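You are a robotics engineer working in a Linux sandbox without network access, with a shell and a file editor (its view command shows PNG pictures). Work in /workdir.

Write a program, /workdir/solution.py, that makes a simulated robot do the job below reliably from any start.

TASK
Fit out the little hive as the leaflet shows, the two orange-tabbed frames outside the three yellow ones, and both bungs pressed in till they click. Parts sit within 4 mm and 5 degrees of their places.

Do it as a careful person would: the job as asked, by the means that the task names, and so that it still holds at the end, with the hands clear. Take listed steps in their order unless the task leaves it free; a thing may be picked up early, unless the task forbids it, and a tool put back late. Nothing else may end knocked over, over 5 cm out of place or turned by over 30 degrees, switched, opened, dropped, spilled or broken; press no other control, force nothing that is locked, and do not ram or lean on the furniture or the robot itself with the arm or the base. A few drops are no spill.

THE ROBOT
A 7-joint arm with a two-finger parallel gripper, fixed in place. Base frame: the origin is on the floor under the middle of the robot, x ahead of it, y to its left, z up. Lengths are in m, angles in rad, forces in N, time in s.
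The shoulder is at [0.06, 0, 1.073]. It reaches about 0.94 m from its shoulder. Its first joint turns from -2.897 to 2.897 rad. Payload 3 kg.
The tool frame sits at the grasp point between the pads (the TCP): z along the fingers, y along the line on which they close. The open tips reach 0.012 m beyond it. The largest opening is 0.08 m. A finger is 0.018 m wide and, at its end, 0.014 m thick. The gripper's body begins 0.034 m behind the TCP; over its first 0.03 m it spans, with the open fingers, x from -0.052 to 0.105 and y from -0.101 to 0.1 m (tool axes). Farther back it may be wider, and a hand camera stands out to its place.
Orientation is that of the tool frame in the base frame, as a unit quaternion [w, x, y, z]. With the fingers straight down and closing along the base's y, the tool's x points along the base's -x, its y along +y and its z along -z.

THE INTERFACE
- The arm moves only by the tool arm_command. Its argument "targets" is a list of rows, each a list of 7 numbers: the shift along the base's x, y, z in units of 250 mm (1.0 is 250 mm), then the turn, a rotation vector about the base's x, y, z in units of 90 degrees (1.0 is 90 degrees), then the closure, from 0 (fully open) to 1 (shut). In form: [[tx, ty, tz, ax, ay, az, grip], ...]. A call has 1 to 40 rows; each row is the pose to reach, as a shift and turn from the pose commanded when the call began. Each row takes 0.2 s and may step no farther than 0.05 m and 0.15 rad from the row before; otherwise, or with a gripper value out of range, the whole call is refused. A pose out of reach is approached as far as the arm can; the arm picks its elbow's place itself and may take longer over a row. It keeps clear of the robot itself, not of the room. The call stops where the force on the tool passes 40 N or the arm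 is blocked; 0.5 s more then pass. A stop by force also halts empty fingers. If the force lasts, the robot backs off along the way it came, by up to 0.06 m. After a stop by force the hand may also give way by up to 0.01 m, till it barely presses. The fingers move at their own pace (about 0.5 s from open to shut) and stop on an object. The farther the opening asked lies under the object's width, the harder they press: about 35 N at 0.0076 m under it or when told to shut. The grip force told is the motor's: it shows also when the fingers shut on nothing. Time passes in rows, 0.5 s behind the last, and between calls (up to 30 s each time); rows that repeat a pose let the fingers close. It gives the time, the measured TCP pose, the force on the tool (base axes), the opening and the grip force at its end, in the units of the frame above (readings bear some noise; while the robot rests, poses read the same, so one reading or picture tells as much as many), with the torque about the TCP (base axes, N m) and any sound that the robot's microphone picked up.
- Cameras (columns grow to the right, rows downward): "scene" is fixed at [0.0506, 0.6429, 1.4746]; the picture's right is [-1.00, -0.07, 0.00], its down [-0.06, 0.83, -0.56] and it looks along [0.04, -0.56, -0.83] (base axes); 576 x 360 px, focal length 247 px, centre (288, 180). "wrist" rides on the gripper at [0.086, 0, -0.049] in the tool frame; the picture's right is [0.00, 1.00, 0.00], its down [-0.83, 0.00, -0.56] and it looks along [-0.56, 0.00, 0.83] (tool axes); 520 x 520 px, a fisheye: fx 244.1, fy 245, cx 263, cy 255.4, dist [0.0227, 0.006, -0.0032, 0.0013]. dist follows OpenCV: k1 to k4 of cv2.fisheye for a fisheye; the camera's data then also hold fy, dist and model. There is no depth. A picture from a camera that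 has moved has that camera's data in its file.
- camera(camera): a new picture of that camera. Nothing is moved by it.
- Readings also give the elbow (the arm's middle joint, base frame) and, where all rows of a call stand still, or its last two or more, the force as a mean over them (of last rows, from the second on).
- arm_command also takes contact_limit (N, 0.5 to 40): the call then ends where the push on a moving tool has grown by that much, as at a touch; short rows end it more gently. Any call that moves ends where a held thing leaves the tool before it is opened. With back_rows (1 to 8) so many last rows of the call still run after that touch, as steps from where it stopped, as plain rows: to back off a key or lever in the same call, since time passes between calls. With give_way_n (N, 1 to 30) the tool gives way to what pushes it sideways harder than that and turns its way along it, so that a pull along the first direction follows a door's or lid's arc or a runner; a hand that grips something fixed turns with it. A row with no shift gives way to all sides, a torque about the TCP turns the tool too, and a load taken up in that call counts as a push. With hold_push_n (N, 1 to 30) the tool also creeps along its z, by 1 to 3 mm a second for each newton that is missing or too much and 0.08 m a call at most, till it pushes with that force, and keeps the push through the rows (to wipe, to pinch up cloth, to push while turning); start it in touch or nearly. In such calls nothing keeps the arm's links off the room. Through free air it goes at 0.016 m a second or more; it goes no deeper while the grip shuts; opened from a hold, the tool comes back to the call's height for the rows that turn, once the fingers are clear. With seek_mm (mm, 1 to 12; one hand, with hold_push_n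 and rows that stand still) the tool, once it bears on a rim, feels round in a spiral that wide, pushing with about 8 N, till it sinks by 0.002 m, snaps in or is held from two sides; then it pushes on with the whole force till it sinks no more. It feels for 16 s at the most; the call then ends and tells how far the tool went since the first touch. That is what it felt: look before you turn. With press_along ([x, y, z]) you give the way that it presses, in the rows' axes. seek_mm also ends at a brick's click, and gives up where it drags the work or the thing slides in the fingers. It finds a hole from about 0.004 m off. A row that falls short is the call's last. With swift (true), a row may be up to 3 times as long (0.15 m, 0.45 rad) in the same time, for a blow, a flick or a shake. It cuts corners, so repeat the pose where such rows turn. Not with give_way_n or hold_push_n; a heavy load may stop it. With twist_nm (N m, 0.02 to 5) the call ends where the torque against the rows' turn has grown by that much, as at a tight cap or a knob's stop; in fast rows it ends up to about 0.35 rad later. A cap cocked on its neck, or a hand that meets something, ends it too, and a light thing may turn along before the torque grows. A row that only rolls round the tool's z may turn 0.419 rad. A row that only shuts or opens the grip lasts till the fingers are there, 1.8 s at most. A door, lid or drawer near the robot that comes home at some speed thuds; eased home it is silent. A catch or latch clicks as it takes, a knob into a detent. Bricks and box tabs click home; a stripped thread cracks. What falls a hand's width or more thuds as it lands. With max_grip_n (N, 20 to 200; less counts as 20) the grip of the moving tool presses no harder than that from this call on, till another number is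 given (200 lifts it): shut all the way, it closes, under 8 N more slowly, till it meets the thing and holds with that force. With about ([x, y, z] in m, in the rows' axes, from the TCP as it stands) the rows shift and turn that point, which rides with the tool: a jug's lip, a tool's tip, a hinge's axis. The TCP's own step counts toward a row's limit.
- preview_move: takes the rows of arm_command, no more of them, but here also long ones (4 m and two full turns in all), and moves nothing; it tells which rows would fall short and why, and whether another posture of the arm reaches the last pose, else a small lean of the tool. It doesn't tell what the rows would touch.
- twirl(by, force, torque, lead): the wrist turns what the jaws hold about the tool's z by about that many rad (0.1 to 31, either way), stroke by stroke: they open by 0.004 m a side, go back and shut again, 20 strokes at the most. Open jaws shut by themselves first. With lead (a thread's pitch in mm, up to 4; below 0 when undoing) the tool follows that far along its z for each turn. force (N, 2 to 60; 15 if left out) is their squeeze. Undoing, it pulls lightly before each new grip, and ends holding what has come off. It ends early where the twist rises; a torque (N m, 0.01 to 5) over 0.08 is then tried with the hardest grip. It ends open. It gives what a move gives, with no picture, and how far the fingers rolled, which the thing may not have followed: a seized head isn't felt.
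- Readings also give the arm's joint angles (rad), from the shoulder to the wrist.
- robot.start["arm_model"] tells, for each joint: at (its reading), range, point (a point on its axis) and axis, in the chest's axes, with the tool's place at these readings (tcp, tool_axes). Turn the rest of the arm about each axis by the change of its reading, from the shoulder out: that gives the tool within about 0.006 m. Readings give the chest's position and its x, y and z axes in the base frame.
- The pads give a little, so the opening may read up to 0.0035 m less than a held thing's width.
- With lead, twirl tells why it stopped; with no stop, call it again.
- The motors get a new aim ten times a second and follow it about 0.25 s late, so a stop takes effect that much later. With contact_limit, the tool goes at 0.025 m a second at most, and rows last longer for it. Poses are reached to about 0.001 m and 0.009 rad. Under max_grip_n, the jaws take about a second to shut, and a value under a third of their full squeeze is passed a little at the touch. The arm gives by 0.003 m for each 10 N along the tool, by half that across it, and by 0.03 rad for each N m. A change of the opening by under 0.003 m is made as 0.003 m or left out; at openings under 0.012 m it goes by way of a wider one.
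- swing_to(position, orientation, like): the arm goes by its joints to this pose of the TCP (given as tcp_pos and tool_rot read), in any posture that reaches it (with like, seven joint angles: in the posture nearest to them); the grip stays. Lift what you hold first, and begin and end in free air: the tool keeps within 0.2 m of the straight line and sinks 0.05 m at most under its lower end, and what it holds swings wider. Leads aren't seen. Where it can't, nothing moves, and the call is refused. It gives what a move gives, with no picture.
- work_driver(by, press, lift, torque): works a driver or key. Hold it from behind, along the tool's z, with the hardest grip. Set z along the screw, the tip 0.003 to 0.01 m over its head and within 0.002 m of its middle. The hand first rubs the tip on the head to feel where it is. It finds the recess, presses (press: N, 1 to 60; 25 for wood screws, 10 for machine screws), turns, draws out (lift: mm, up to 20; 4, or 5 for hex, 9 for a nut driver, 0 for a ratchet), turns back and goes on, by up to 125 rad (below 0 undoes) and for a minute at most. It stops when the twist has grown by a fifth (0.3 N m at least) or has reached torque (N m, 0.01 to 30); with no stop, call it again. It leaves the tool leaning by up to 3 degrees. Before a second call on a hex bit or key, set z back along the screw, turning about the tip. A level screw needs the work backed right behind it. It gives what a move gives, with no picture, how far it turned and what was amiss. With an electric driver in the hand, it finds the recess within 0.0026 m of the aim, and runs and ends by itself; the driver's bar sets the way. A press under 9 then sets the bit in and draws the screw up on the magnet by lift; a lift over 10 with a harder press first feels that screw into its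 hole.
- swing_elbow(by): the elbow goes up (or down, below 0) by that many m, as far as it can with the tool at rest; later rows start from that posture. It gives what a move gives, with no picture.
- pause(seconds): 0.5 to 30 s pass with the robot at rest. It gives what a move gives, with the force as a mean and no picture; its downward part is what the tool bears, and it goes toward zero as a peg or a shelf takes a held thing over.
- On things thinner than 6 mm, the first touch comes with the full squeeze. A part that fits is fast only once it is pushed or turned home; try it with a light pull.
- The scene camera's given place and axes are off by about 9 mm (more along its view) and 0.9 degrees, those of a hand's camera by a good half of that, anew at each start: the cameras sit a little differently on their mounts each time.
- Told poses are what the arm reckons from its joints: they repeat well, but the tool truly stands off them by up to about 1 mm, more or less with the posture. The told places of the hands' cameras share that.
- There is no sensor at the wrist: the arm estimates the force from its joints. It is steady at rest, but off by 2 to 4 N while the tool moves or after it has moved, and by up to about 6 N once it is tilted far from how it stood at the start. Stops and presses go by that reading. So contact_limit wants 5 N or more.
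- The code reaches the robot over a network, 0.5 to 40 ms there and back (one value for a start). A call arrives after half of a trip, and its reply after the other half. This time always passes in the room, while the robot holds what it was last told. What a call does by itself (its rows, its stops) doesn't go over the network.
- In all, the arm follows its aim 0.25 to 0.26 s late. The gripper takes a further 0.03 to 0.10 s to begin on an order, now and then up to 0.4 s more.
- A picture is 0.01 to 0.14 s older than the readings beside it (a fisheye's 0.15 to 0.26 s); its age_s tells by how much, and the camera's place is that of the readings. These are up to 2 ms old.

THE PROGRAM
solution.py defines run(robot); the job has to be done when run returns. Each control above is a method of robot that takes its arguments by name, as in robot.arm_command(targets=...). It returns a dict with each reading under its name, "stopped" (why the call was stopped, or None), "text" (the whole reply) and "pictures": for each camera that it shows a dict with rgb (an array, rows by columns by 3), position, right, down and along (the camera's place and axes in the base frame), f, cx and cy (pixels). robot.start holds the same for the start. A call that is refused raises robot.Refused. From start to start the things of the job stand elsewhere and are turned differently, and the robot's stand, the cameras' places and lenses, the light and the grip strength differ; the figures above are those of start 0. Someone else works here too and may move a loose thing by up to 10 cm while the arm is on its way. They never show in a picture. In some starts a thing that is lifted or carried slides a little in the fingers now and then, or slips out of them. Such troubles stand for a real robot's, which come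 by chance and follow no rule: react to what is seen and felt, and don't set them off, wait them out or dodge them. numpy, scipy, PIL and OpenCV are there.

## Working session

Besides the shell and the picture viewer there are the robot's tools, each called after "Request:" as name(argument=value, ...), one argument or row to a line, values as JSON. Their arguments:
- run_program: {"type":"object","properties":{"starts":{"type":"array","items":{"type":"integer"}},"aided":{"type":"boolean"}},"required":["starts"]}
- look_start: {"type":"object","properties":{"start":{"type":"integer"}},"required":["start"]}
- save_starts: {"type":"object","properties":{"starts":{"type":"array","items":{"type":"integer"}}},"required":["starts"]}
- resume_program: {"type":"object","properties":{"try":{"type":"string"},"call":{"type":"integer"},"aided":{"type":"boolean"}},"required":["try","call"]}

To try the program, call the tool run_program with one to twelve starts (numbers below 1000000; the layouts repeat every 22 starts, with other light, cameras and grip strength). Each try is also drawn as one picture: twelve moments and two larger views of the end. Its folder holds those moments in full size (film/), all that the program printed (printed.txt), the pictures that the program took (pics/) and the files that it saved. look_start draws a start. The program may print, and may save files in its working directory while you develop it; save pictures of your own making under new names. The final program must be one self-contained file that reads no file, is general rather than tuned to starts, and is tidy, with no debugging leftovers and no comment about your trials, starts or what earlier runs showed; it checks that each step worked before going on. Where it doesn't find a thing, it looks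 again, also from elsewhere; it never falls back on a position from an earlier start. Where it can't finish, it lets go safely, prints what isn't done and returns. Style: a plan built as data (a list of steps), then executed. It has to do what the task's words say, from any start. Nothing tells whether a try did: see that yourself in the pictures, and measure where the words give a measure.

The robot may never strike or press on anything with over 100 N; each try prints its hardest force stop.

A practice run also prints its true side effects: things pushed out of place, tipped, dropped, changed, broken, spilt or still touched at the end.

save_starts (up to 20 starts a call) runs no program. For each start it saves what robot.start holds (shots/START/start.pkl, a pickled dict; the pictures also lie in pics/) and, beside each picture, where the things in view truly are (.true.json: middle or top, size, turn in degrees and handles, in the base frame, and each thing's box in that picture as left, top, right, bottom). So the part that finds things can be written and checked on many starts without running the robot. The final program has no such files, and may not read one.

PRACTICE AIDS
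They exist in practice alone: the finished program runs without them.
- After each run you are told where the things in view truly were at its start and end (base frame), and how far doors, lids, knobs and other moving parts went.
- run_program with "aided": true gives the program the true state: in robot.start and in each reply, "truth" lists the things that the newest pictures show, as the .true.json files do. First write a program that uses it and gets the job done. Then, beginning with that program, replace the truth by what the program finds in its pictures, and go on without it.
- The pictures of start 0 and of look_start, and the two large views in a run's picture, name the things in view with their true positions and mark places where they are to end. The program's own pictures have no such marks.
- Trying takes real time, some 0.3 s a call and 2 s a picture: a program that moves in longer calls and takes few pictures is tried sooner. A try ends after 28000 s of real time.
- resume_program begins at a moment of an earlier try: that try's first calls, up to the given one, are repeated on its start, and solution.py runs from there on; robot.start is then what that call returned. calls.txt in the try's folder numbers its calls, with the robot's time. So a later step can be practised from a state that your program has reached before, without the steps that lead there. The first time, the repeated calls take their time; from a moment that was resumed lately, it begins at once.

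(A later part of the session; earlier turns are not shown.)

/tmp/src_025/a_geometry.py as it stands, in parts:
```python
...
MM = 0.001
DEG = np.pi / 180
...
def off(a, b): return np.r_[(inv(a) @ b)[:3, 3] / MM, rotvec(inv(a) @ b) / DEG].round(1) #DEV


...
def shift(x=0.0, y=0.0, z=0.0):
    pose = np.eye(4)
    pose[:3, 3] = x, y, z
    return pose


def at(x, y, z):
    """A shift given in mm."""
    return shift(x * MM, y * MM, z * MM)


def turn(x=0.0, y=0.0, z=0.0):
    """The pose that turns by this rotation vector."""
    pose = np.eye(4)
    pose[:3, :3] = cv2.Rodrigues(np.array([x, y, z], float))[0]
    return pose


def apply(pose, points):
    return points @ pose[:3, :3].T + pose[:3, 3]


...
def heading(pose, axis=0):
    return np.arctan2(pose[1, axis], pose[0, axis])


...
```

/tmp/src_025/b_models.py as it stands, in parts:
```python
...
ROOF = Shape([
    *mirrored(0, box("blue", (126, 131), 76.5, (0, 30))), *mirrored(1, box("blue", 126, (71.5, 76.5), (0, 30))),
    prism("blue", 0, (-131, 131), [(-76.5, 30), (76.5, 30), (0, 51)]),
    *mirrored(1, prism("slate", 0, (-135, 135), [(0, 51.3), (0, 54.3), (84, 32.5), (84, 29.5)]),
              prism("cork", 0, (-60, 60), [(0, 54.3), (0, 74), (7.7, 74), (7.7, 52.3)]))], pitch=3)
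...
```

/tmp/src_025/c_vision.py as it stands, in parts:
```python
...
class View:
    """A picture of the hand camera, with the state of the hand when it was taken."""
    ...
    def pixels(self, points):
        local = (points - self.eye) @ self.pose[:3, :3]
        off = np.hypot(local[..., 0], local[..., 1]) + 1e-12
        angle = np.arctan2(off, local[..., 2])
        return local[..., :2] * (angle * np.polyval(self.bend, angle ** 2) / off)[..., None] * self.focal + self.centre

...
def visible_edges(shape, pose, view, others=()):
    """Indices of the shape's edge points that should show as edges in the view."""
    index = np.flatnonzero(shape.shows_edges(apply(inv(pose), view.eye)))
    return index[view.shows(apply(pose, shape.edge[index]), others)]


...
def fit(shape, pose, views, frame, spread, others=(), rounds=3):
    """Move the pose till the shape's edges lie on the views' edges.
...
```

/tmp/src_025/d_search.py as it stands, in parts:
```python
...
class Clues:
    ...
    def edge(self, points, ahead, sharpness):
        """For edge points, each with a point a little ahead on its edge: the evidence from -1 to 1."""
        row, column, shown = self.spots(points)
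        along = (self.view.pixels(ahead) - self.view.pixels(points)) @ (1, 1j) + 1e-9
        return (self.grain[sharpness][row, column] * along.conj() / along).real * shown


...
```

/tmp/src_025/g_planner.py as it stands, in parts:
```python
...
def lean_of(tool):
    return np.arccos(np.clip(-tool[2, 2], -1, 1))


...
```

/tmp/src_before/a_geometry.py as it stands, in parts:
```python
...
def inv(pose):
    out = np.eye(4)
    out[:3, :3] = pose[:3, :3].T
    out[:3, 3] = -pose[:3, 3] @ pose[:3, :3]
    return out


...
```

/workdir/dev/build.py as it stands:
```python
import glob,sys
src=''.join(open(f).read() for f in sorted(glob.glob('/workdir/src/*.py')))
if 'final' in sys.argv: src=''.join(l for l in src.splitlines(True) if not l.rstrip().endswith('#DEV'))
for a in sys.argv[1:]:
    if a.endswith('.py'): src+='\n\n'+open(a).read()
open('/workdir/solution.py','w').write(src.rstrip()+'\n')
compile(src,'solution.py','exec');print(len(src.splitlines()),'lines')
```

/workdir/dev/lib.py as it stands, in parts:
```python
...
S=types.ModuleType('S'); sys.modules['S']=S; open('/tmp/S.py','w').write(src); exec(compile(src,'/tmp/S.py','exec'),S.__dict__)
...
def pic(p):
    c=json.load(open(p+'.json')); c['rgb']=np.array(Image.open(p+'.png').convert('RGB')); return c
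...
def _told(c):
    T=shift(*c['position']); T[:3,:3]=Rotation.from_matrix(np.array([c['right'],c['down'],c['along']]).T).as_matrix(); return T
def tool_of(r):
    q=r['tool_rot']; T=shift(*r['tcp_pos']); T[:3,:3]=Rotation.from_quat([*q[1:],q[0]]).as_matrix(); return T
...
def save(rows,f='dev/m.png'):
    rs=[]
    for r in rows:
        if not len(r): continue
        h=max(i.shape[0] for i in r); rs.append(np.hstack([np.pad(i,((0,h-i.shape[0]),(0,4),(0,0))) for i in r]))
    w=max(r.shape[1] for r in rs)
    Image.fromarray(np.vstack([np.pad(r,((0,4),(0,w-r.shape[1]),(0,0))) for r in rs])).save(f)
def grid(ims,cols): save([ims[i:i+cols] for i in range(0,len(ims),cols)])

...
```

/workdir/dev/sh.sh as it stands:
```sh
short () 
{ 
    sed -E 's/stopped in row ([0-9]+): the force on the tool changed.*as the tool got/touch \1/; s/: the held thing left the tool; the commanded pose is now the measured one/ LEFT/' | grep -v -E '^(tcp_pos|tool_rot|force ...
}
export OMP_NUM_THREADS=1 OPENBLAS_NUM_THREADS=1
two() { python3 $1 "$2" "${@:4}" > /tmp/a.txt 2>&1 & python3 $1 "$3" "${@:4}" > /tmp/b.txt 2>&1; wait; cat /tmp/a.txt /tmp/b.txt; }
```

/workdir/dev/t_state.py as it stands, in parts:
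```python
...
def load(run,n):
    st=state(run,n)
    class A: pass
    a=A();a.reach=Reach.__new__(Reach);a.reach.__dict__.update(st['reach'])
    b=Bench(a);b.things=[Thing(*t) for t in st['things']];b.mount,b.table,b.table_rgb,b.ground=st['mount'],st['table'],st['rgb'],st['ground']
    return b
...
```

View /workdir/runs/025_start55/film.png

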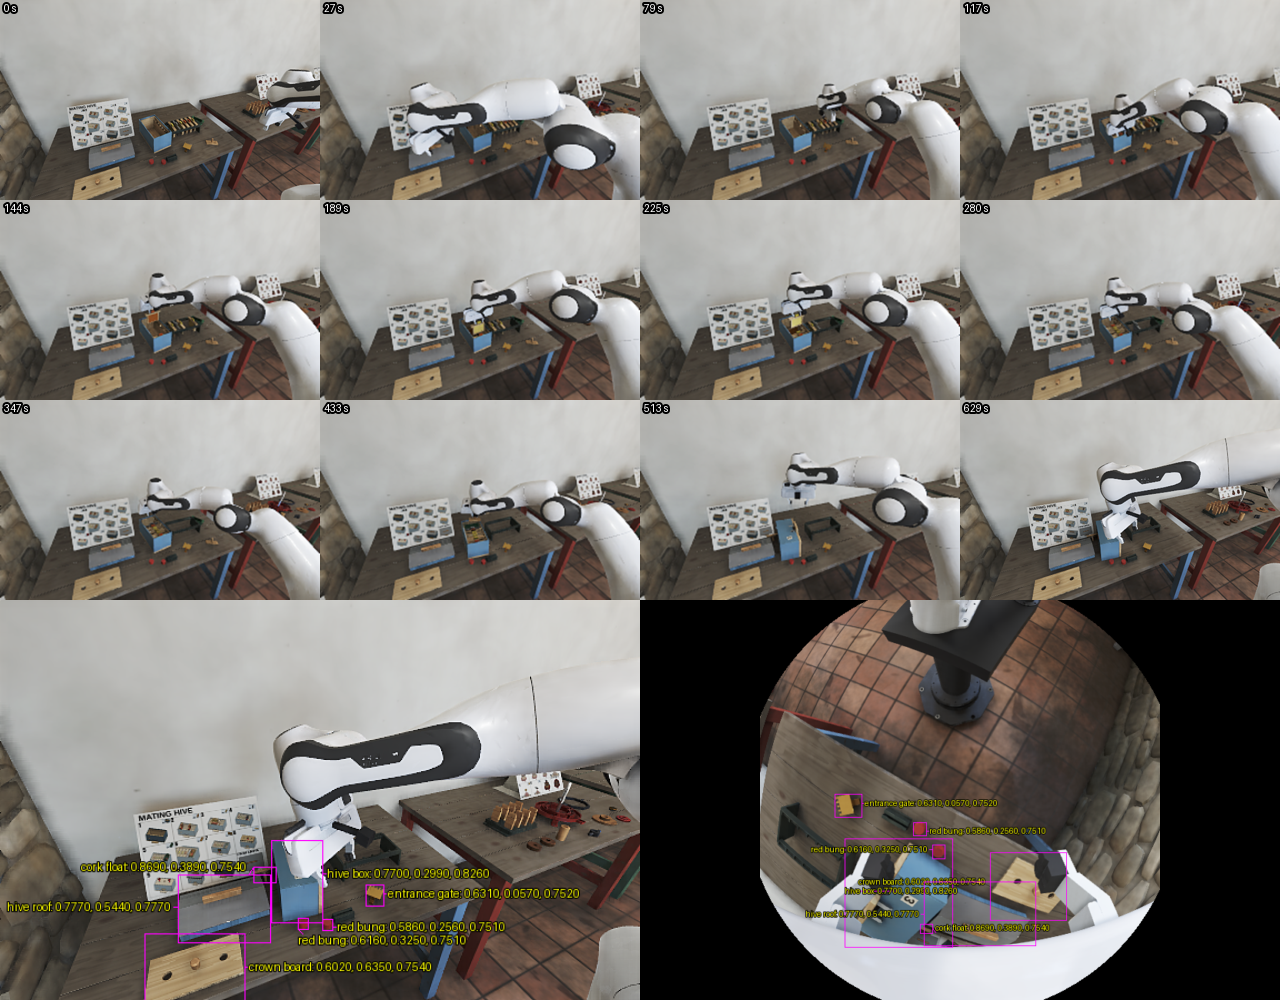

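```bash
cd /workdir; source dev/sh.sh; grep -a -A200 "== crown" runs/025_start56/log.txt | short 190 | tail -60; echo; echo; grep -a -A200 "== roof" runs/025_start59/log.txt | short 190 
```

```text
== crown board on the hive 452.5
   confirm hive 0.58 0.8 [0.1, -0.2, 0.0, -0.0, -0.0, -0.3]
   sits orange frame 0.82 [1.1, -1.5, -0.8, -0.1, -0.3, -0.0]
   sits orange frame 0.72 [0.7, -1.0, -0.9, -0.1, 0.1, 0.2]
   sits yellow frame 0.71 [1.8, -0.1, -0.9, -0.0, -1.2, 0.2]
   sits yellow frame 0.7 [-0.3, -0.9, -0.9, 0.1, 0.5, -0.0]
   sits yellow frame 0.76 [1.3, -1.1, -0.9, -0.2, -0.4, 0.3]
   sits grid 0.74 [1.4, 0.1, -1.2, -0.0, -0.9, 0.3]
   sits feeder 0.62 [1.2, -0.7, -0.3, 0.2, -1.0, 0.3]
   sits float 0.65 [-0.5, 0.6, 0.2, -1.3, -0.2, 0.7]
   sits gate 0.0 [-0.0, 0.0, 0.0, 0.0, -0.0, -0.0]
   confirm hive 0.65 0.68 [0.8, -1.0, 0.0, 0.0, 0.0, 0.2]
   sits gate 0.59 [-1.2, 0.0, -0.2, 2.4, -0.3, 0.1]
  way crown board True False 0.0 0.11 24.0 40.0 [725.0, 219.74, 862.46] 0.11 True
   confirm hive 0.57 0.8 [-0.8, 1.1, -0.0, -0.0, -0.0, -0.3]
   confirm crown board 0.86 0.91 [-0.2, -0.3, 0.0, 0.0, 0.0, -0.1]
   confirm crown board 0.87 0.91 [0.2, -0.1, 0.0, 0.0, 0.0, 0.1]
   grip 22.6 44.3 [-0.6, -0.6, -0.1, -0.1, 0.2, 0.3]
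   stop: stopped in row 5 LEFT [] [0.3, 0.7, 1.1] [-0.07, -0.02, 0.07]
  TROUBLE stopped in row 5 LEFT
   search crown board [1033.65, 1033.54, 1033.49, 1031.9, 1027.41, 1026.65, 1026.45, 1025.96] [[573.0, 565.0, 755.0]]
   seen crown board 0.87 0.91 [573.22, 564.93, 754.85] 0.0
  way crown board True False 0.0 0.11 24.0 40.0 [723.97, 218.9, 862.46] 0.11 True
   confirm hive 0.54 0.79 [-0.1, -0.2, 0.0, 0.0, 0.0, 0.0]
   confirm crown board 0.86 0.9 [-0.1, -0.3, -0.0, 0.0, 0.0, -0.1]
   confirm crown board 0.86 0.9 [0.2, 0.0, 0.0, -0.0, -0.0, 0.1]
   grip 22.6 44.3 [0.4, -0.2, -0.1, -0.0, 0.0, -0.2]
   in hand [0.31, 0.74] [0.8, 1.0, -1.3, 0.1, -0.1, 8.2]
   stop: touch 10 [] [-1.4, -0.4, -0.1] [0.31, -0.01, 0.0]
   left [0.0, 0.0, 0.0] 4.2 [-1.4, -0.4, -0.1] [0.31, -0.01, 0.0]
   in hand [0.77, 0.77] [0.3, 0.6, -0.3, -0.5, 4.1, 0.4]
   goal [723.97, 218.9, 862.46] 92.92
   in hand [0.73, 0.73] [0.2, 0.4, 0.0, -0.5, 4.1, 0.4]
   left [0.02, -0.9, 0.0] -0.23 [0.7, -0.5, 2.8] [0.27, 0.24, 0.17]
   sits crown board 0.81 [0.9, -0.5, -0.3, 0.1, 0.0, 0.1]
== first bung pressed in 617.6
  way bung True False 0.0 0.11 30.0 46.0 [727.81, 148.91, 863.36] 0.11 True
   confirm bung 0.69 0.95 [-0.0, 0.4, 0.0, 0.0, 0.0, 0.0]
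   grip 28.5 44.5 [0.2, -0.6, 0.3, 0.0, 0.0, 0.3]
   in hand [0.78, 0.76] [-1.7, 1.3, -0.4, -0.1, 0.3, -0.2]
   confirm crown board 0.92 0.8 [0.7, -0.0, -0.0, 0.0, 0.0, 0.0]
   stop: touch 8 [] [1.1, 0.1, 2.3] [0.0, 0.08, 0.12]
   left [0.0, 0.0, 0.0] 6.83 [1.1, 0.1, 2.3] [0.0, 0.08, 0.12]
   stop: touch 17 ['heard: snap'] [-1.0, 0.1, 4.0] [0.02, 0.08, 0.02]
   pressed -0.36 True
   confirm crown board 0.88 0.79 [0.5, -0.1, -0.0, 0.0, 0.0, 0.2]
   sits bung 0.66 [0.5, -0.2, -0.4, 0.2, -0.1, 0.0]
== second bung pressed in 655.7
  way bung True False 0.0 0.11 30.0 46.0 [720.3, 289.86, 863.56] 0.11 True
   confirm bung 0.67 0.94 [0.1, 0.5, 0.0, 0.0, 0.0, 0.0]
   grip 0.0 34.0 [0.5, -0.6, -0.8, -0.2, 0.2, -0.1]
  TROUBLE the fingers missed the bung
   search bung [122.42, 120.84, 119.91, 119.77, 119.5, 119.46, 119.06, 117.89] [[629.0, 235.0, 752.0]]
   seen bung 0.63 0.97 [629.42, 235.06, 751.85] 0.0
   search bung [78.9, 78.77, 78.17, 78.12, 77.97, 77.25, 76.86, 76.3] [[629.0, 235.0, 752.0]]
   seen bung 0.63 0.96 [629.53, 235.26, 751.85] 0.0
   confirm hive 0.71 0.85 [0.9, 0.6, -0.0, 0.0, 0.0, 0.4]


== roof on top 686.3
  way roof True False 20.0 20.0 16.0 32.0 [701.38, 174.39, 857.95] 0.0 True
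   confirm hive 0.8 0.87 [-0.2, 0.3, 0.0, 0.0, 0.0, 0.1]
   confirm roof 0.72 0.92 [0.3, 0.1, 0.0, 0.0, 0.0, 0.0]
   confirm roof 0.78 0.91 [-0.1, -0.1, 0.0, 0.0, 0.0, -0.1]
   grip 15.8 37.1 [0.4, -0.2, -0.1, 0.0, -0.1, -0.0]
   in hand [0.67, 0.66] [1.3, -0.2, -0.1, -0.3, 0.3, 0.6]
   stop: touch 19 [] [1.4, -0.1, -1.2] [0.0, -0.09, 0.17]
   left [0.0, 0.0, 0.0] 11.18 [1.4, -0.1, -1.2] [0.0, -0.09, 0.17]
   in hand [0.37, 0.73] [2.8, 0.3, -1.7, 0.1, 13.2, -0.3]
   goal [701.38, 174.39, 857.95] -177.09
   in hand [0.33, 0.75] [6.8, -1.1, -4.7, -0.2, 13.2, -0.3]
   stop: touch 12 [] [-0.5, -1.2, -4.1] [0.03, 0.02, -0.01]
   left [0.9, -0.0, 0.0] 25.18 [-0.5, -1.2, -4.1] [0.03, 0.02, -0.01]
   in hand [0.0, 0.8] [1.3, -0.3, 1.8, -0.7, 3.8, 1.1]
   goal [700.49, 174.34, 857.95] -177.09
   in hand [0.0, 0.76] [3.6, -0.4, 0.8, -0.8, 3.7, 1.2]
   stop: touch 21 [] [-0.9, -1.6, -4.4] [0.15, 0.03, -0.12]
   left [1.75, -0.31, 0.0] 7.95 [-0.9, -1.6, -4.4] [0.15, 0.03, -0.12]
   in hand [0.02, 0.0] [-0.0, 0.3, 1.0, 0.8, 0.2, 1.7]
   goal [699.62, 174.61, 857.95] -177.09
   in hand [0.02, 0.02] [1.4, -0.4, -1.0, -1.0, -0.3, -3.0]
   stop: touch 22 [] [-0.2, -1.3, -4.2] [-0.08, 0.12, 0.09]
   left [0.0, 0.0, 0.0] 7.65 [-0.2, -1.3, -4.2] [-0.08, 0.12, 0.09]
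   in hand [0.0, 0.0] [0.0, 0.0, 0.0, -0.0, 0.0, -0.0]
   goal [701.38, 174.39, 857.95] -177.09
   in hand [0.02, 0.0] [-0.4, 0.1, -0.4, 0.0, 1.3, 0.6]
   stop: touch 20 [] [0.3, -0.2, -4.4] [-0.06, 0.17, 0.08]
   left [0.0, 1.4, 0.0] 7.95 [0.3, -0.2, -4.4] [-0.06, 0.17, 0.08]
   in hand [0.02, 0.0] [1.2, -0.4, 0.1, -0.6, 1.0, -2.4]
   goal [701.46, 172.99, 857.95] -177.09
   in hand [0.02, 0.0] [0.6, -0.4, -0.6, -0.7, 1.4, -3.0]
   stop: touch 20 [] [-1.2, -2.0, -1.9] [-0.12, -0.09, -0.02]
   left [0.0, -1.4, 0.0] 8.25 [-1.2, -2.0, -1.9] [-0.12, -0.09, -0.02]
   in hand [0.03, 0.02] [-0.9, 0.2, -0.2, 0.3, 1.7, 1.4]
   goal [701.31, 175.79, 857.95] -177.09
   in hand [0.02, 0.02] [0.1, 0.0, 0.4, 0.5, 1.6, -0.1]
   stop: touch 20 [] [-0.1, -0.4, -3.7] [-0.07, 0.18, 0.06]
   left [-1.6, 0.0, 0.0] 8.85 [-0.1, -0.4, -3.7] [-0.07, 0.18, 0.06]
   in hand [0.02, 0.0] [-0.2, -0.1, -0.7, -0.4, 1.8, -0.3]
   goal [702.98, 174.47, 857.95] -177.09
   in hand [0.0, 0.0] [0.0, -0.0, 0.0, 0.0, -0.0, 0.0]
   stop: touch 19 [] [0.8, 0.5, -3.0] [-0.14, 0.11, 0.05]
   left [1.6, 0.0, 0.0] 8.85 [0.8, 0.5, -3.0] [-0.14, 0.11, 0.05]
   in hand [0.02, 0.03] [1.0, -0.3, -0.1, -0.6, -0.8, -2.1]
   goal [699.79, 174.31, 857.95] -177.09
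   in hand [0.0, 0.0] [0.0, 0.0, 0.0, -0.0, -0.0, -0.0]
   stop: touch 19 [] [1.0, -1.1, -2.7] [-0.09, 0.22, 0.01]
   left [0.0, 0.0, 0.6] 9.45 [1.0, -1.1, -2.7] [-0.09, 0.22, 0.01]
   in hand [0.0, 0.0] [-0.0, 0.0, -0.0, 0.0, -0.0, 0.0]
   goal [701.38, 174.39, 857.95] -176.49
   in hand [0.0, 0.0] [-0.0, 0.0, 0.0, -0.0, -0.0, -0.0]
   stop: touch 21 [] [0.2, -0.9, -3.4] [-0.03, 0.23, 0.05]
   left [0.0, 0.0, -0.6] 8.75 [0.2, -0.9, -3.4] [-0.03, 0.23, 0.05]
   in hand [0.0, 0.0] [0.0, 0.0, 0.0, 0.0, -0.0, -0.0]
   goal [701.38, 174.39, 857.95] -177.69
   in hand [0.0, 0.0] [0.0, -0.0, 0.0, -0.0, -0.0, -0.0]
   stop: touch 21 [] [0.0, -0.2, -4.7] [-0.1, 0.09, 0.11]
   left [2.0, 2.0, 0.0] 8.95 [0.0, -0.2, -4.7] [-0.1, 0.09, 0.11]
   in hand [0.02, 0.0] [0.9, -0.0, 1.6, 0.9, 2.2, -1.1]
   goal [699.49, 172.29, 857.95] -177.09
   in hand [0.02, 0.02] [1.1, -0.4, 0.6, -0.0, 2.3, -2.5]
   stop: touch 19 [] [-0.8, 0.5, -2.6] [-0.32, 0.16, 0.24]
   left [-2.0, -2.0, 0.0] 9.55 [-0.8, 0.5, -2.6] [-0.32, 0.16, 0.24]
   in hand [0.02, 0.0] [2.0, -0.2, -0.1, 0.5, 1.9, -2.3]
   goal [703.28, 176.49, 857.95] -177.09
  TROUBLE the roof does not go in
   SHORT 380.23 102.98 [0.14, 1.14, 0.27, 0.44, -0.06, 2.2, -2.9]
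   stop: stopped in row 27 LEFT ['heard: thud'] [1.2, -0.6, -0.2] [0.02, 0.15, 0.08]
   search roof [1099.79, 1099.27, 1099.25, 1099.24, 1099.21, 1099.2, 1099.12, 1097.39] [[699.0, 557.0, 776.0]]
   seen roof 0.83 0.97 [698.47, 557.06, 776.95] 0.0
  way roof True False 20.0 20.0 16.0 32.0 [701.56, 174.05, 857.95] 0.0 True
   confirm hive 0.8 0.89 [0.3, -0.2, 0.0, 0.0, 0.0, 0.0]
   confirm roof 0.77 0.83 [0.2, -0.1, 0.0, 0.0, 0.0, -0.0]
   confirm roof 0.8 0.93 [0.2, 0.5, 0.0, -0.0, -0.0, 0.0]
   grip 15.8 37.3 [0.5, 0.5, 0.2, -0.0, 0.5, 0.1]
   in hand [0.8, 0.8] [-1.7, 1.2, 0.5, 0.2, -0.6, 0.3]
   stop: touch 23 [] [0.2, -1.1, -2.9] [0.06, 0.07, -0.02]
   left [0.0, 0.0, 0.0] 0.35 [0.2, -1.1, -2.9] [0.06, 0.07, -0.02]
   sits roof 0.75 [0.5, 0.2, 0.6, 0.1, -0.2, 0.0]
```

View /workdir/runs/025_start56/film.png

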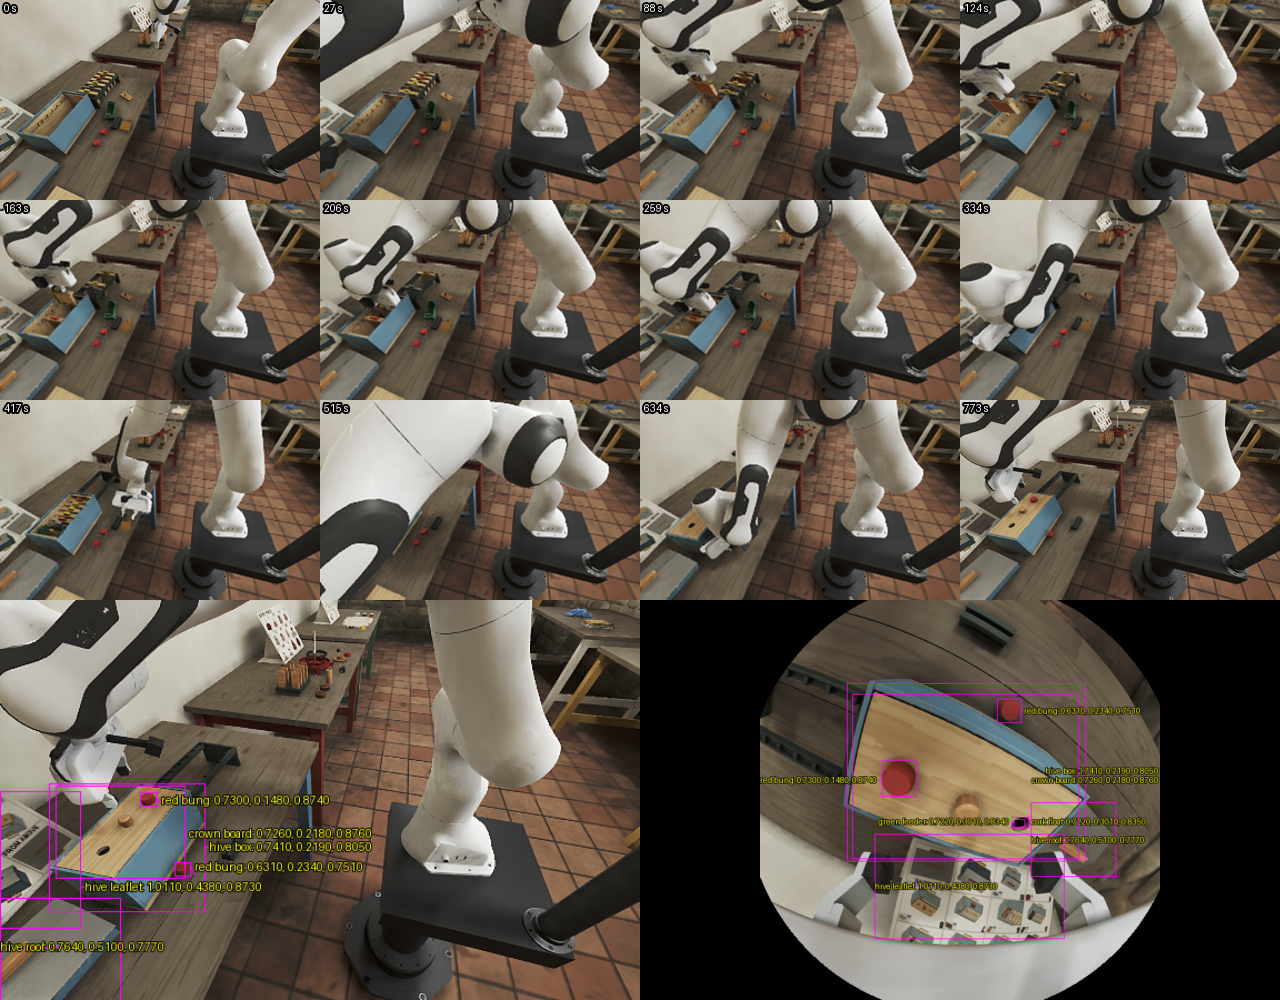

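```bash
cd /workdir; source dev/sh.sh; grep -n -a "camera" runs/025_start59/calls.txt | awk -F'[ :]' '{print}' | tail -45 | head -24 | cut -c1-100; cat dev/resume.py; cat dev/mont.py
```

```text
309:309 650.0 s camera
317:317 673.0 s camera
326:326 686.3 s camera
328:328 688.4 s camera
332:332 695.4 s camera
336:336 699.6 s camera
338:338 701.9 s camera
342:342 706.8 s camera
349:349 725.1 s camera
354:354 732.3 s camera
356:356 734.0 s camera
361:361 741.1 s camera
363:363 742.8 s camera
368:368 750.8 s camera
370:370 753.2 s camera
375:375 761.1 s camera
377:377 762.9 s camera
382:382 770.3 s camera
384:384 772.1 s camera
389:389 779.7 s camera
391:391 781.5 s camera
396:396 788.9 s camera
398:398 790.6 s camera
403:403 798.0 s camera
"""usage: resume.py RUN STEP -> builds solution.py that goes on from that step; prints try and call"""
import sys,glob,pickle,base64,subprocess
d='/workdir/runs/'+sys.argv[1];n=int(sys.argv[2]);last=int(sys.argv[3]) if len(sys.argv)>3 else 99
st=pickle.load(open(f'{d}/state{n}.pkl','rb'))
calls=[l.split() for l in open(d+'/calls.txt')]
call=max(int(c[0]) for c in calls if float(c[1])<=st['time']+0.06)
import numpy as np
def plain(x):
    if isinstance(x,np.ndarray): return ('A',x.tolist())
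    if isinstance(x,dict): return {k:plain(v) for k,v in x.items()}
    if isinstance(x,(list,tuple)): return [plain(v) for v in x]
    return x.item() if isinstance(x,np.generic) else x
open('/tmp/extra.py','w').write(f'''
def _un(x):
    if isinstance(x,tuple): return np.array(x[1])
    if isinstance(x,dict): return {{k:_un(v) for k,v in x.items()}}
    if isinstance(x,list): return [_un(v) for v in x]
    return x
ST=_un({plain(st)!r})
Reach.__init__=lambda s,start: s.__dict__.update(ST["reach"])
def _survey(b):
    b.things=[Thing(*t) for t in ST["things"]]
    b.mount,b.table,b.table_rgb,b.ground,b.arm.asked=ST["mount"],ST["table"],ST["rgb"],ST["ground"],ST["asked"]
    b.look()
Bench.survey=_survey
_run=run
def run(robot):
    global PLAN
    if "tool_rot" not in robot.start: robot.start.update(robot.pause(seconds=0.5))
    PLAN=PLAN[{n}:{last}]
    _run(robot)
''')
subprocess.run(['python3','/workdir/dev/build.py','/tmp/extra.py'])
print(d.split('/')[-1],call)
import sys,glob
from PIL import Image,ImageDraw
run=sys.argv[1]; fs=sorted(glob.glob(f'runs/{run}*/pics/*wrist.png'))
idx=eval(sys.argv[2]) if len(sys.argv)>2 else range(len(fs))
idx=[i for i in idx if i<len(fs)]
cols=int(sys.argv[3]) if len(sys.argv)>3 else 4
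im=Image.new('RGB',(520*cols,520*((len(idx)+cols-1)//cols)))
for i,k in enumerate(idx):
    t=Image.open(fs[k]).convert('RGB').rotate(180); ImageDraw.Draw(t).text((3,3),f'{k}:'+fs[k].split('/')[-1][:3],fill=(255,255,0))
    im.paste(t,((i%cols)*520,(i//cols)*520))
im.save('dev/m.png'); print(len(fs))
```

```bash
cd /workdir; ls runs/025_start59/pics | grep wrist.png | tail -36 | head -12; python3 - <<'EOF'
from PIL import Image,ImageDraw
import glob
fs=[f'runs/025_start59/pics/{n}_wrist.png' for n in (349,354,356,361,363,368)]
im=Image.new('RGB',(1560,1040))
for i,f in enumerate(fs):
    t=Image.open(f).convert('RGB').rotate(180); ImageDraw.Draw(t).text((3,3),f[-14:-10],fill=(255,255,0)); im.paste(t,(i%3*520,i//3*520))
im.save('dev/m.png')
EOF
sed -n 343,372p runs/025_start59/calls.txt | cut -c1-120
```

```text
395_wrist.png
397_wrist.png
402_wrist.png
404_wrist.png
409_wrist.png
412_wrist.png
417_wrist.png
419_wrist.png
424_wrist.png
426_wrist.png
431_wrist.png
433_wrist.png
343 707.7 s arm_command
344 708.6 s arm_command
345 713.4 s arm_command
346 716.5 s arm_command
347 718.0 s arm_command
348 725.1 s arm_command
349 725.1 s camera
350 726.0 s arm_command
351 726.9 s arm_command
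352 728.0 s arm_command
353 732.3 s arm_command
354 732.3 s camera
355 734.0 s arm_command
356 734.0 s camera
357 736.2 s arm_command
358 737.1 s arm_command
359 738.2 s arm_command
360 741.1 s arm_command
361 741.1 s camera
362 742.8 s arm_command
363 742.8 s camera
364 744.1 s arm_command
365 745.0 s arm_command
366 746.1 s arm_command
367 750.7 s arm_command
368 750.8 s camera
369 753.2 s arm_command
370 753.2 s camera
371 754.2 s arm_command
372 755.1 s arm_commandTraceback (most recent call last):
  File "<stdin>", line 6, in <module>
    fp = builtins.open(filename, "rb")
FileNotFoundError: [Errno 2] No such file or directory: 'runs/025_start59/pics/349_wrist.png'
```

View /workdir/dev/m.png

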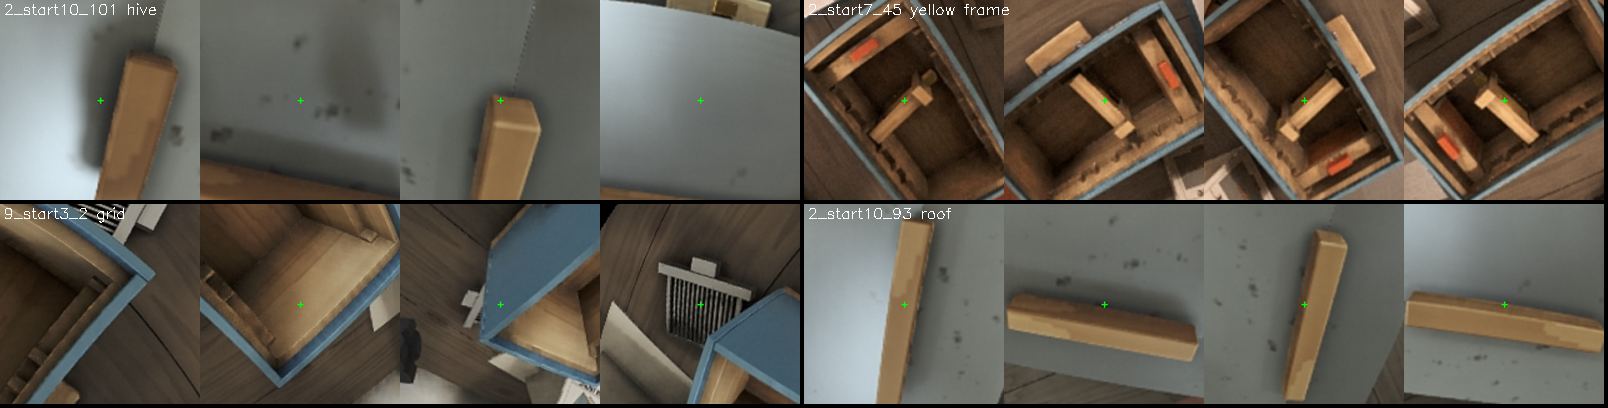

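```bash
cd /workdir; python3 - <<'EOF'
from PIL import Image,ImageDraw
import glob
fs=[f'runs/025_start59/pics/{n-1}_wrist.png' for n in (349,354,356,361,363,368)]
im=Image.new('RGB',(1560,1040))
for i,f in enumerate(fs):
    t=Image.open(f).convert('RGB').rotate(180); ImageDraw.Draw(t).text((3,3),f[-14:-10],fill=(255,255,0)); im.paste(t,(i%3*520,i//3*520))
im.save('dev/m.png')
EOF
ls runs/025_start59/pics | grep wrist.png | tr '\n' ' ' | tail -c 700
```

```text
315_wrist.png 324_wrist.png 328_wrist.png 335_wrist.png 344_wrist.png 348_wrist.png 356_wrist.png 366_wrist.png 368_wrist.png 372_wrist.png 376_wrist.png 378_wrist.png 382_wrist.png 390_wrist.png 395_wrist.png 397_wrist.png 402_wrist.png 404_wrist.png 409_wrist.png 412_wrist.png 417_wrist.png 419_wrist.png 424_wrist.png 426_wrist.png 431_wrist.png 433_wrist.png 438_wrist.png 440_wrist.png 446_wrist.png 448_wrist.png 453_wrist.png 455_wrist.png 460_wrist.png 462_wrist.png 467_wrist.png 469_wrist.png 474_wrist.png 484_wrist.png 488_wrist.png 492_wrist.png 496_wrist.png 500_wrist.png 502_wrist.png 506_wrist.png 510_wrist.png 514_wrist.png 516_wrist.png 518_wrist.png 525_wrist.png 534_wrist.png Traceback (most recent call last):
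  File "<stdin>", line 6, in <module>
    fp = builtins.open(filename, "rb")
FileNotFoundError: [Errno 2] No such file or directory: 'runs/025_start59/pics/353_wrist.png'
```

```bash
cd /workdir; python3 - <<'EOF'
from PIL import Image,ImageDraw
import glob
fs=[f'runs/025_start59/pics/{n}_wrist.png' for n in (390,395,397,402,404,409)]
im=Image.new('RGB',(1560,1040))
for i,f in enumerate(fs):
    t=Image.open(f).convert('RGB').rotate(180); ImageDraw.Draw(t).text((3,3),f[-14:-10],fill=(255,255,0)); im.paste(t,(i%3*520,i//3*520))
im.save('dev/m.png')
EOF
```

```text
(no output)
```

View /workdir/dev/m.png

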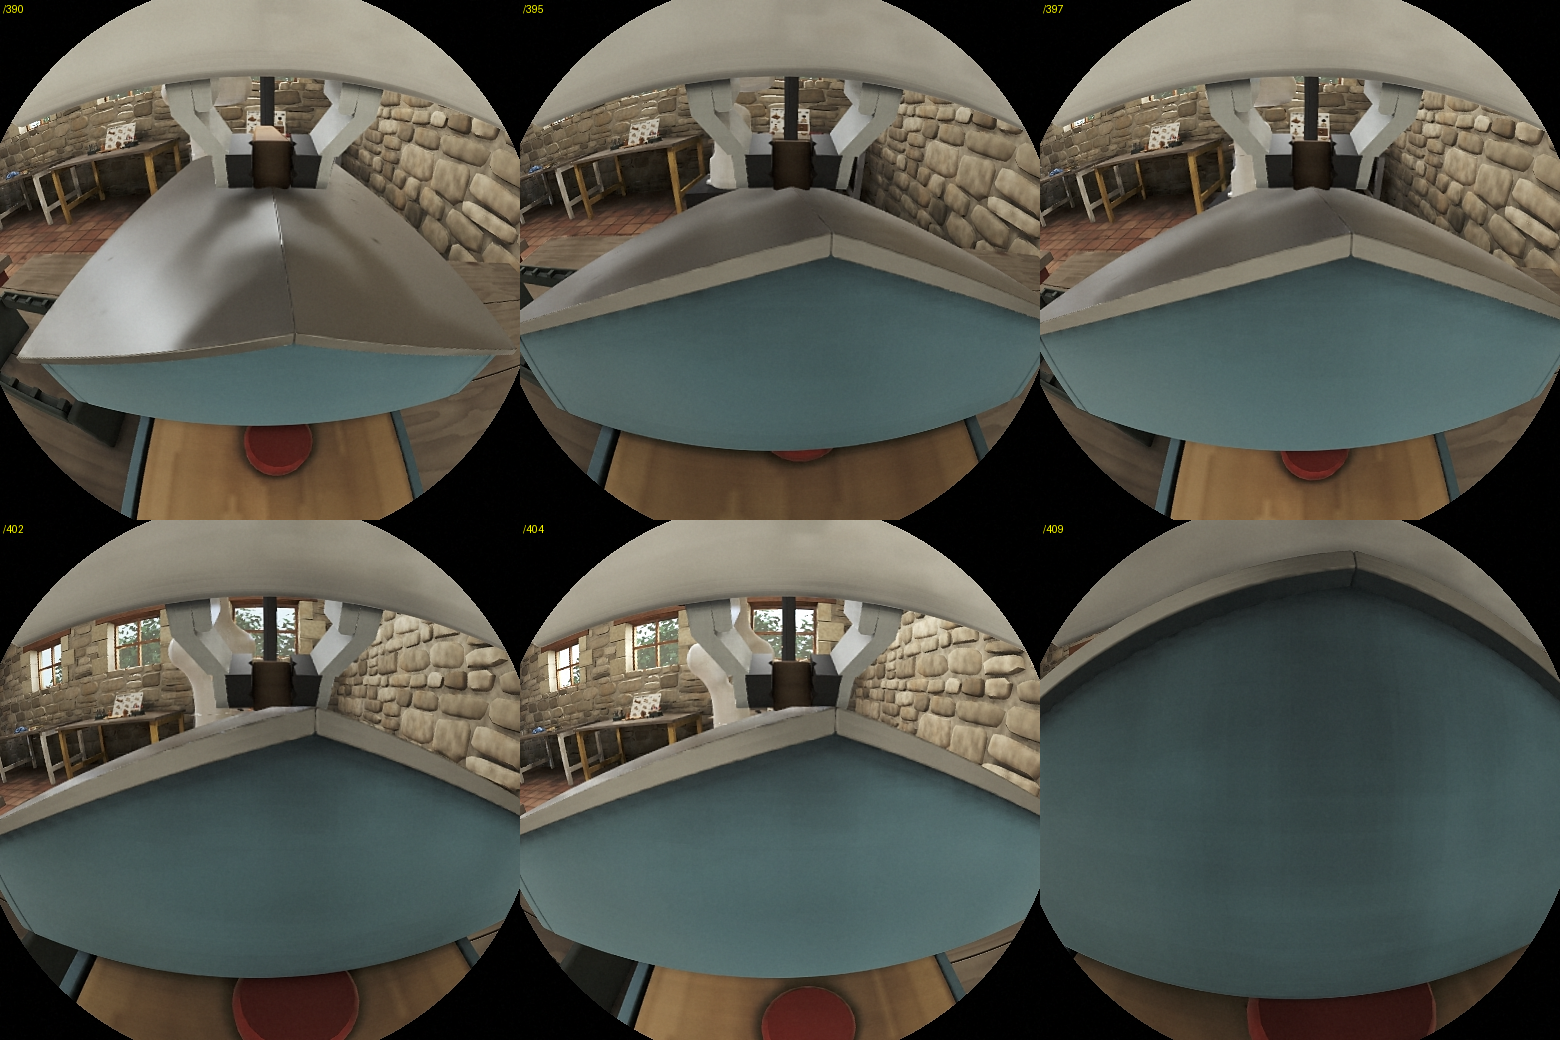

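```bash
cd /workdir; source dev/sh.sh; cat > dev/t_slid.py <<'EOF'
import sys;sys.path.insert(0,'/workdir/dev')
from lib import *
import pickle
S.log=lambda *a:None
for run,k in eval(sys.argv[1]):
    st=pickle.load(open(f'runs/{run}/state12.pkl','rb'))
    fs=sorted(glob.glob(f'runs/{run}/pics/*wrist.png'),key=lambda f:int(f.split('/')[-1].split('_')[0]))
    f=fs[k] if k<0 else f'runs/{run}/pics/{k}_wrist.png'
    s=int(run.split('start')[1]); s0=pickle.load(open(f'shots/{s%22}/start.pkl','rb'))
    from lib import _told
    M=inv(_told(s0['pictures']['wrist']))@tool_of(s0); c=pic(f[:-4]); v=View(c,_told(c)@M,0.016,st['mount'])
    yaw=heading(v.tool,1)-np.pi/2
    T=shift(*v.tool[:3,3])@turn(z=yaw)@at(0,0,-68)
    t0=time.time();o=[]
    for x in np.arange(-96,97,12):
        P=T@at(x,0,0)
        p,q=fit(ROOF,P,[v],shift(*apply(P,ROOF.middle)),(1*DEG,1*DEG,2*DEG,6*MM,6*MM,1.5*MM))
        o.append((q,(inv(T)@p)[0,3]/MM,len(visible_edges(ROOF,p,v))))
    print(run,f[-13:-10],round(lean_of(v.tool)/DEG),round(time.time()-t0,1),' '.join(f'{q:.2f}' for q,_,_ in o),'| best',np.round(max(o),2),flush=True)
EOF
two dev/t_slid.py '[("025_start59",390)]+[(f"024_start{s}",-2) for s in range(42,52)]' '[(f"025_start{s}",-2) for s in (52,53,54,57,58,59,60,61)]'
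```

```text
025_start59 390 20 0.4 0.43 0.42 0.45 0.46 0.48 0.46 0.52 0.52 0.67 0.71 0.73 0.69 0.54 0.66 0.66 0.44 0.43 | best [  0.73  27.35 200.  ]
024_start42 433 20 0.3 0.63 0.54 0.60 0.47 0.56 0.48 0.54 0.56 0.66 0.63 0.57 0.55 0.34 0.30 0.30 0.30 0.26 | best [  0.66   1.96 188.  ]
024_start43 397 20 0.3 0.50 0.51 0.52 0.55 0.58 0.55 0.51 0.60 0.68 0.62 0.60 0.59 0.39 0.30 0.29 0.27 0.25 | best [  0.68   1.01 182.  ]
024_start44 470 0 0.4 0.52 0.55 0.57 0.59 0.60 0.62 0.65 0.66 0.75 0.67 0.67 0.53 0.52 0.36 0.35 0.33 0.32 | best [  0.75   0.63 248.  ]
024_start45 485 20 0.4 0.48 0.51 0.51 0.56 0.51 0.51 0.57 0.61 0.71 0.70 0.63 0.60 0.36 0.32 0.29 0.28 0.28 | best [  0.71   1.13 196.  ]
024_start46 424 10 0.4 0.48 0.50 0.53 0.53 0.54 0.53 0.56 0.60 0.67 0.62 0.56 0.40 0.33 0.33 0.31 0.28 0.27 | best [  0.67  -0.54 257.  ]
024_start47 554 20 0.3 0.50 0.58 0.55 0.71 0.60 0.67 0.63 0.77 0.85 0.82 0.76 0.72 0.44 0.41 0.40 0.38 0.38 | best [  0.85   0.97 195.  ]
024_start48 523 10 0.3 0.47 0.50 0.54 0.57 0.60 0.63 0.67 0.68 0.69 0.69 0.54 0.52 0.51 0.53 0.36 0.34 0.32 | best [  0.69   1.97 263.  ]
024_start49 410 10 0.3 0.51 0.55 0.57 0.60 0.65 0.66 0.63 0.67 0.74 0.71 0.70 0.61 0.37 0.33 0.35 0.27 0.30 | best [  0.74   1.8  242.  ]
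024_start50 408 10 0.4 0.53 0.58 0.62 0.65 0.67 0.69 0.68 0.71 0.79 0.74 0.65 0.56 0.39 0.38 0.38 0.36 0.36 | best [  0.79   1.68 252.  ]
024_start51 422 30 0.2 0.00 0.00 0.00 0.00 0.00 0.00 0.72 0.66 0.75 0.75 0.69 0.65 0.52 0.42 0.35 0.33 0.32 | best [  0.75   6.42 171.  ]
025_start52 478 40 0.4 0.33 0.37 0.40 0.43 0.43 0.50 0.53 0.77 0.77 0.77 0.56 0.53 0.47 0.46 0.45 0.39 0.38 | best [  0.77  -1.45 259.  ]
025_start53 497 0 0.4 0.51 0.53 0.55 0.57 0.59 0.59 0.59 0.62 0.68 0.64 0.61 0.52 0.47 0.33 0.31 0.29 0.30 | best [  0.68  -0.33 252.  ]
025_start54 392 0 0.4 0.50 0.54 0.57 0.58 0.60 0.61 0.63 0.63 0.71 0.65 0.63 0.53 0.51 0.34 0.33 0.31 0.30 | best [  0.71   2.08 256.  ]
025_start57 375 0 0.4 0.48 0.52 0.52 0.53 0.56 0.59 0.59 0.62 0.69 0.55 0.53 0.53 0.36 0.35 0.34 0.31 0.30 | best [  0.69  -1.32 247.  ]
025_start58 396 0 0.4 0.52 0.56 0.58 0.59 0.62 0.63 0.64 0.67 0.74 0.68 0.65 0.53 0.52 0.38 0.35 0.30 0.31 | best [  0.74   0.37 260.  ]
025_start59 525 20 0.3 0.39 0.57 0.41 0.42 0.64 0.60 0.61 0.69 0.80 0.79 0.74 0.74 0.43 0.39 0.38 0.38 0.37 | best [  0.8    3.51 202.  ]
025_start60 429 10 0.4 0.49 0.54 0.58 0.61 0.61 0.66 0.71 0.72 0.73 0.73 0.54 0.53 0.52 0.55 0.36 0.33 0.30 | best [  0.73   0.27 253.  ]
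025_start61 389 10 0.4 0.41 0.47 0.49 0.51 0.52 0.52 0.55 0.56 0.66 0.56 0.51 0.48 0.33 0.32 0.31 0.30 0.31 | best [6.60e-01 2.10e-01 2.34e+02]
```

```bash
cd /workdir; source dev/sh.sh; cat > /tmp/v.py <<'EOF'
import sys;sys.path.insert(0,'/workdir/dev')
from lib import *
from lib import _told
import pickle
S.log=lambda *a:None
run='025_start59';st=pickle.load(open(f'runs/{run}/state12.pkl','rb'));s0=pickle.load(open(f'shots/{59%22}/start.pkl','rb'))
M=inv(_told(s0['pictures']['wrist']))@tool_of(s0);ims=[]
for k,x in ((390,0),(390,27),(390,55),(525,0),(382,None),(518,None)):
    c=pic(f'runs/{run}/pics/{k}_wrist'); v=View(c,_told(c)@M,0.016,st['mount']); im=v.rgb.copy()
    if x is not None:
        T=shift(*v.tool[:3,3])@turn(z=heading(v.tool,1)-np.pi/2)@at(0,0,-68);P=T@at(x,0,0)
        p,q=fit(ROOF,P,[v],shift(*apply(P,ROOF.middle)),(2*DEG,2*DEG,2*DEG,6*MM,6*MM,1.5*MM));print(k,q,off(T,p), apply(inv(T),v.eye)/MM)
        for u in v.pixels(apply(p,ROOF.edge[visible_edges(ROOF,p,v)])): cv2.circle(im,tuple(int(a) for a in u),1,(255,0,0),-1)
    ims.append(im[::-1,::-1])
grid(ims,3)
EOF
python3 /tmp/v.py
```

```text
390 0.6719452947603829 [-0.1  0.1 -0.   0.5  0.3 -0.4] [-97.44298761   7.08581747  86.13990498]
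390 0.7193373086071289 [29.7 -1.6 -0.1  1.3  0.3 -0.4] [-97.44298761   7.08581747  86.13990498]
390 0.6325522236994925 [59.7  1.   0.1 -0.2  1.  -0.4] [-97.44298761   7.08581747  86.13990498]
525 0.8037062892146009 [ 3.5  0.4  0.6 -0.3 -0.6 -0.2] [-97.45091177   7.17221973  86.06321831]
```

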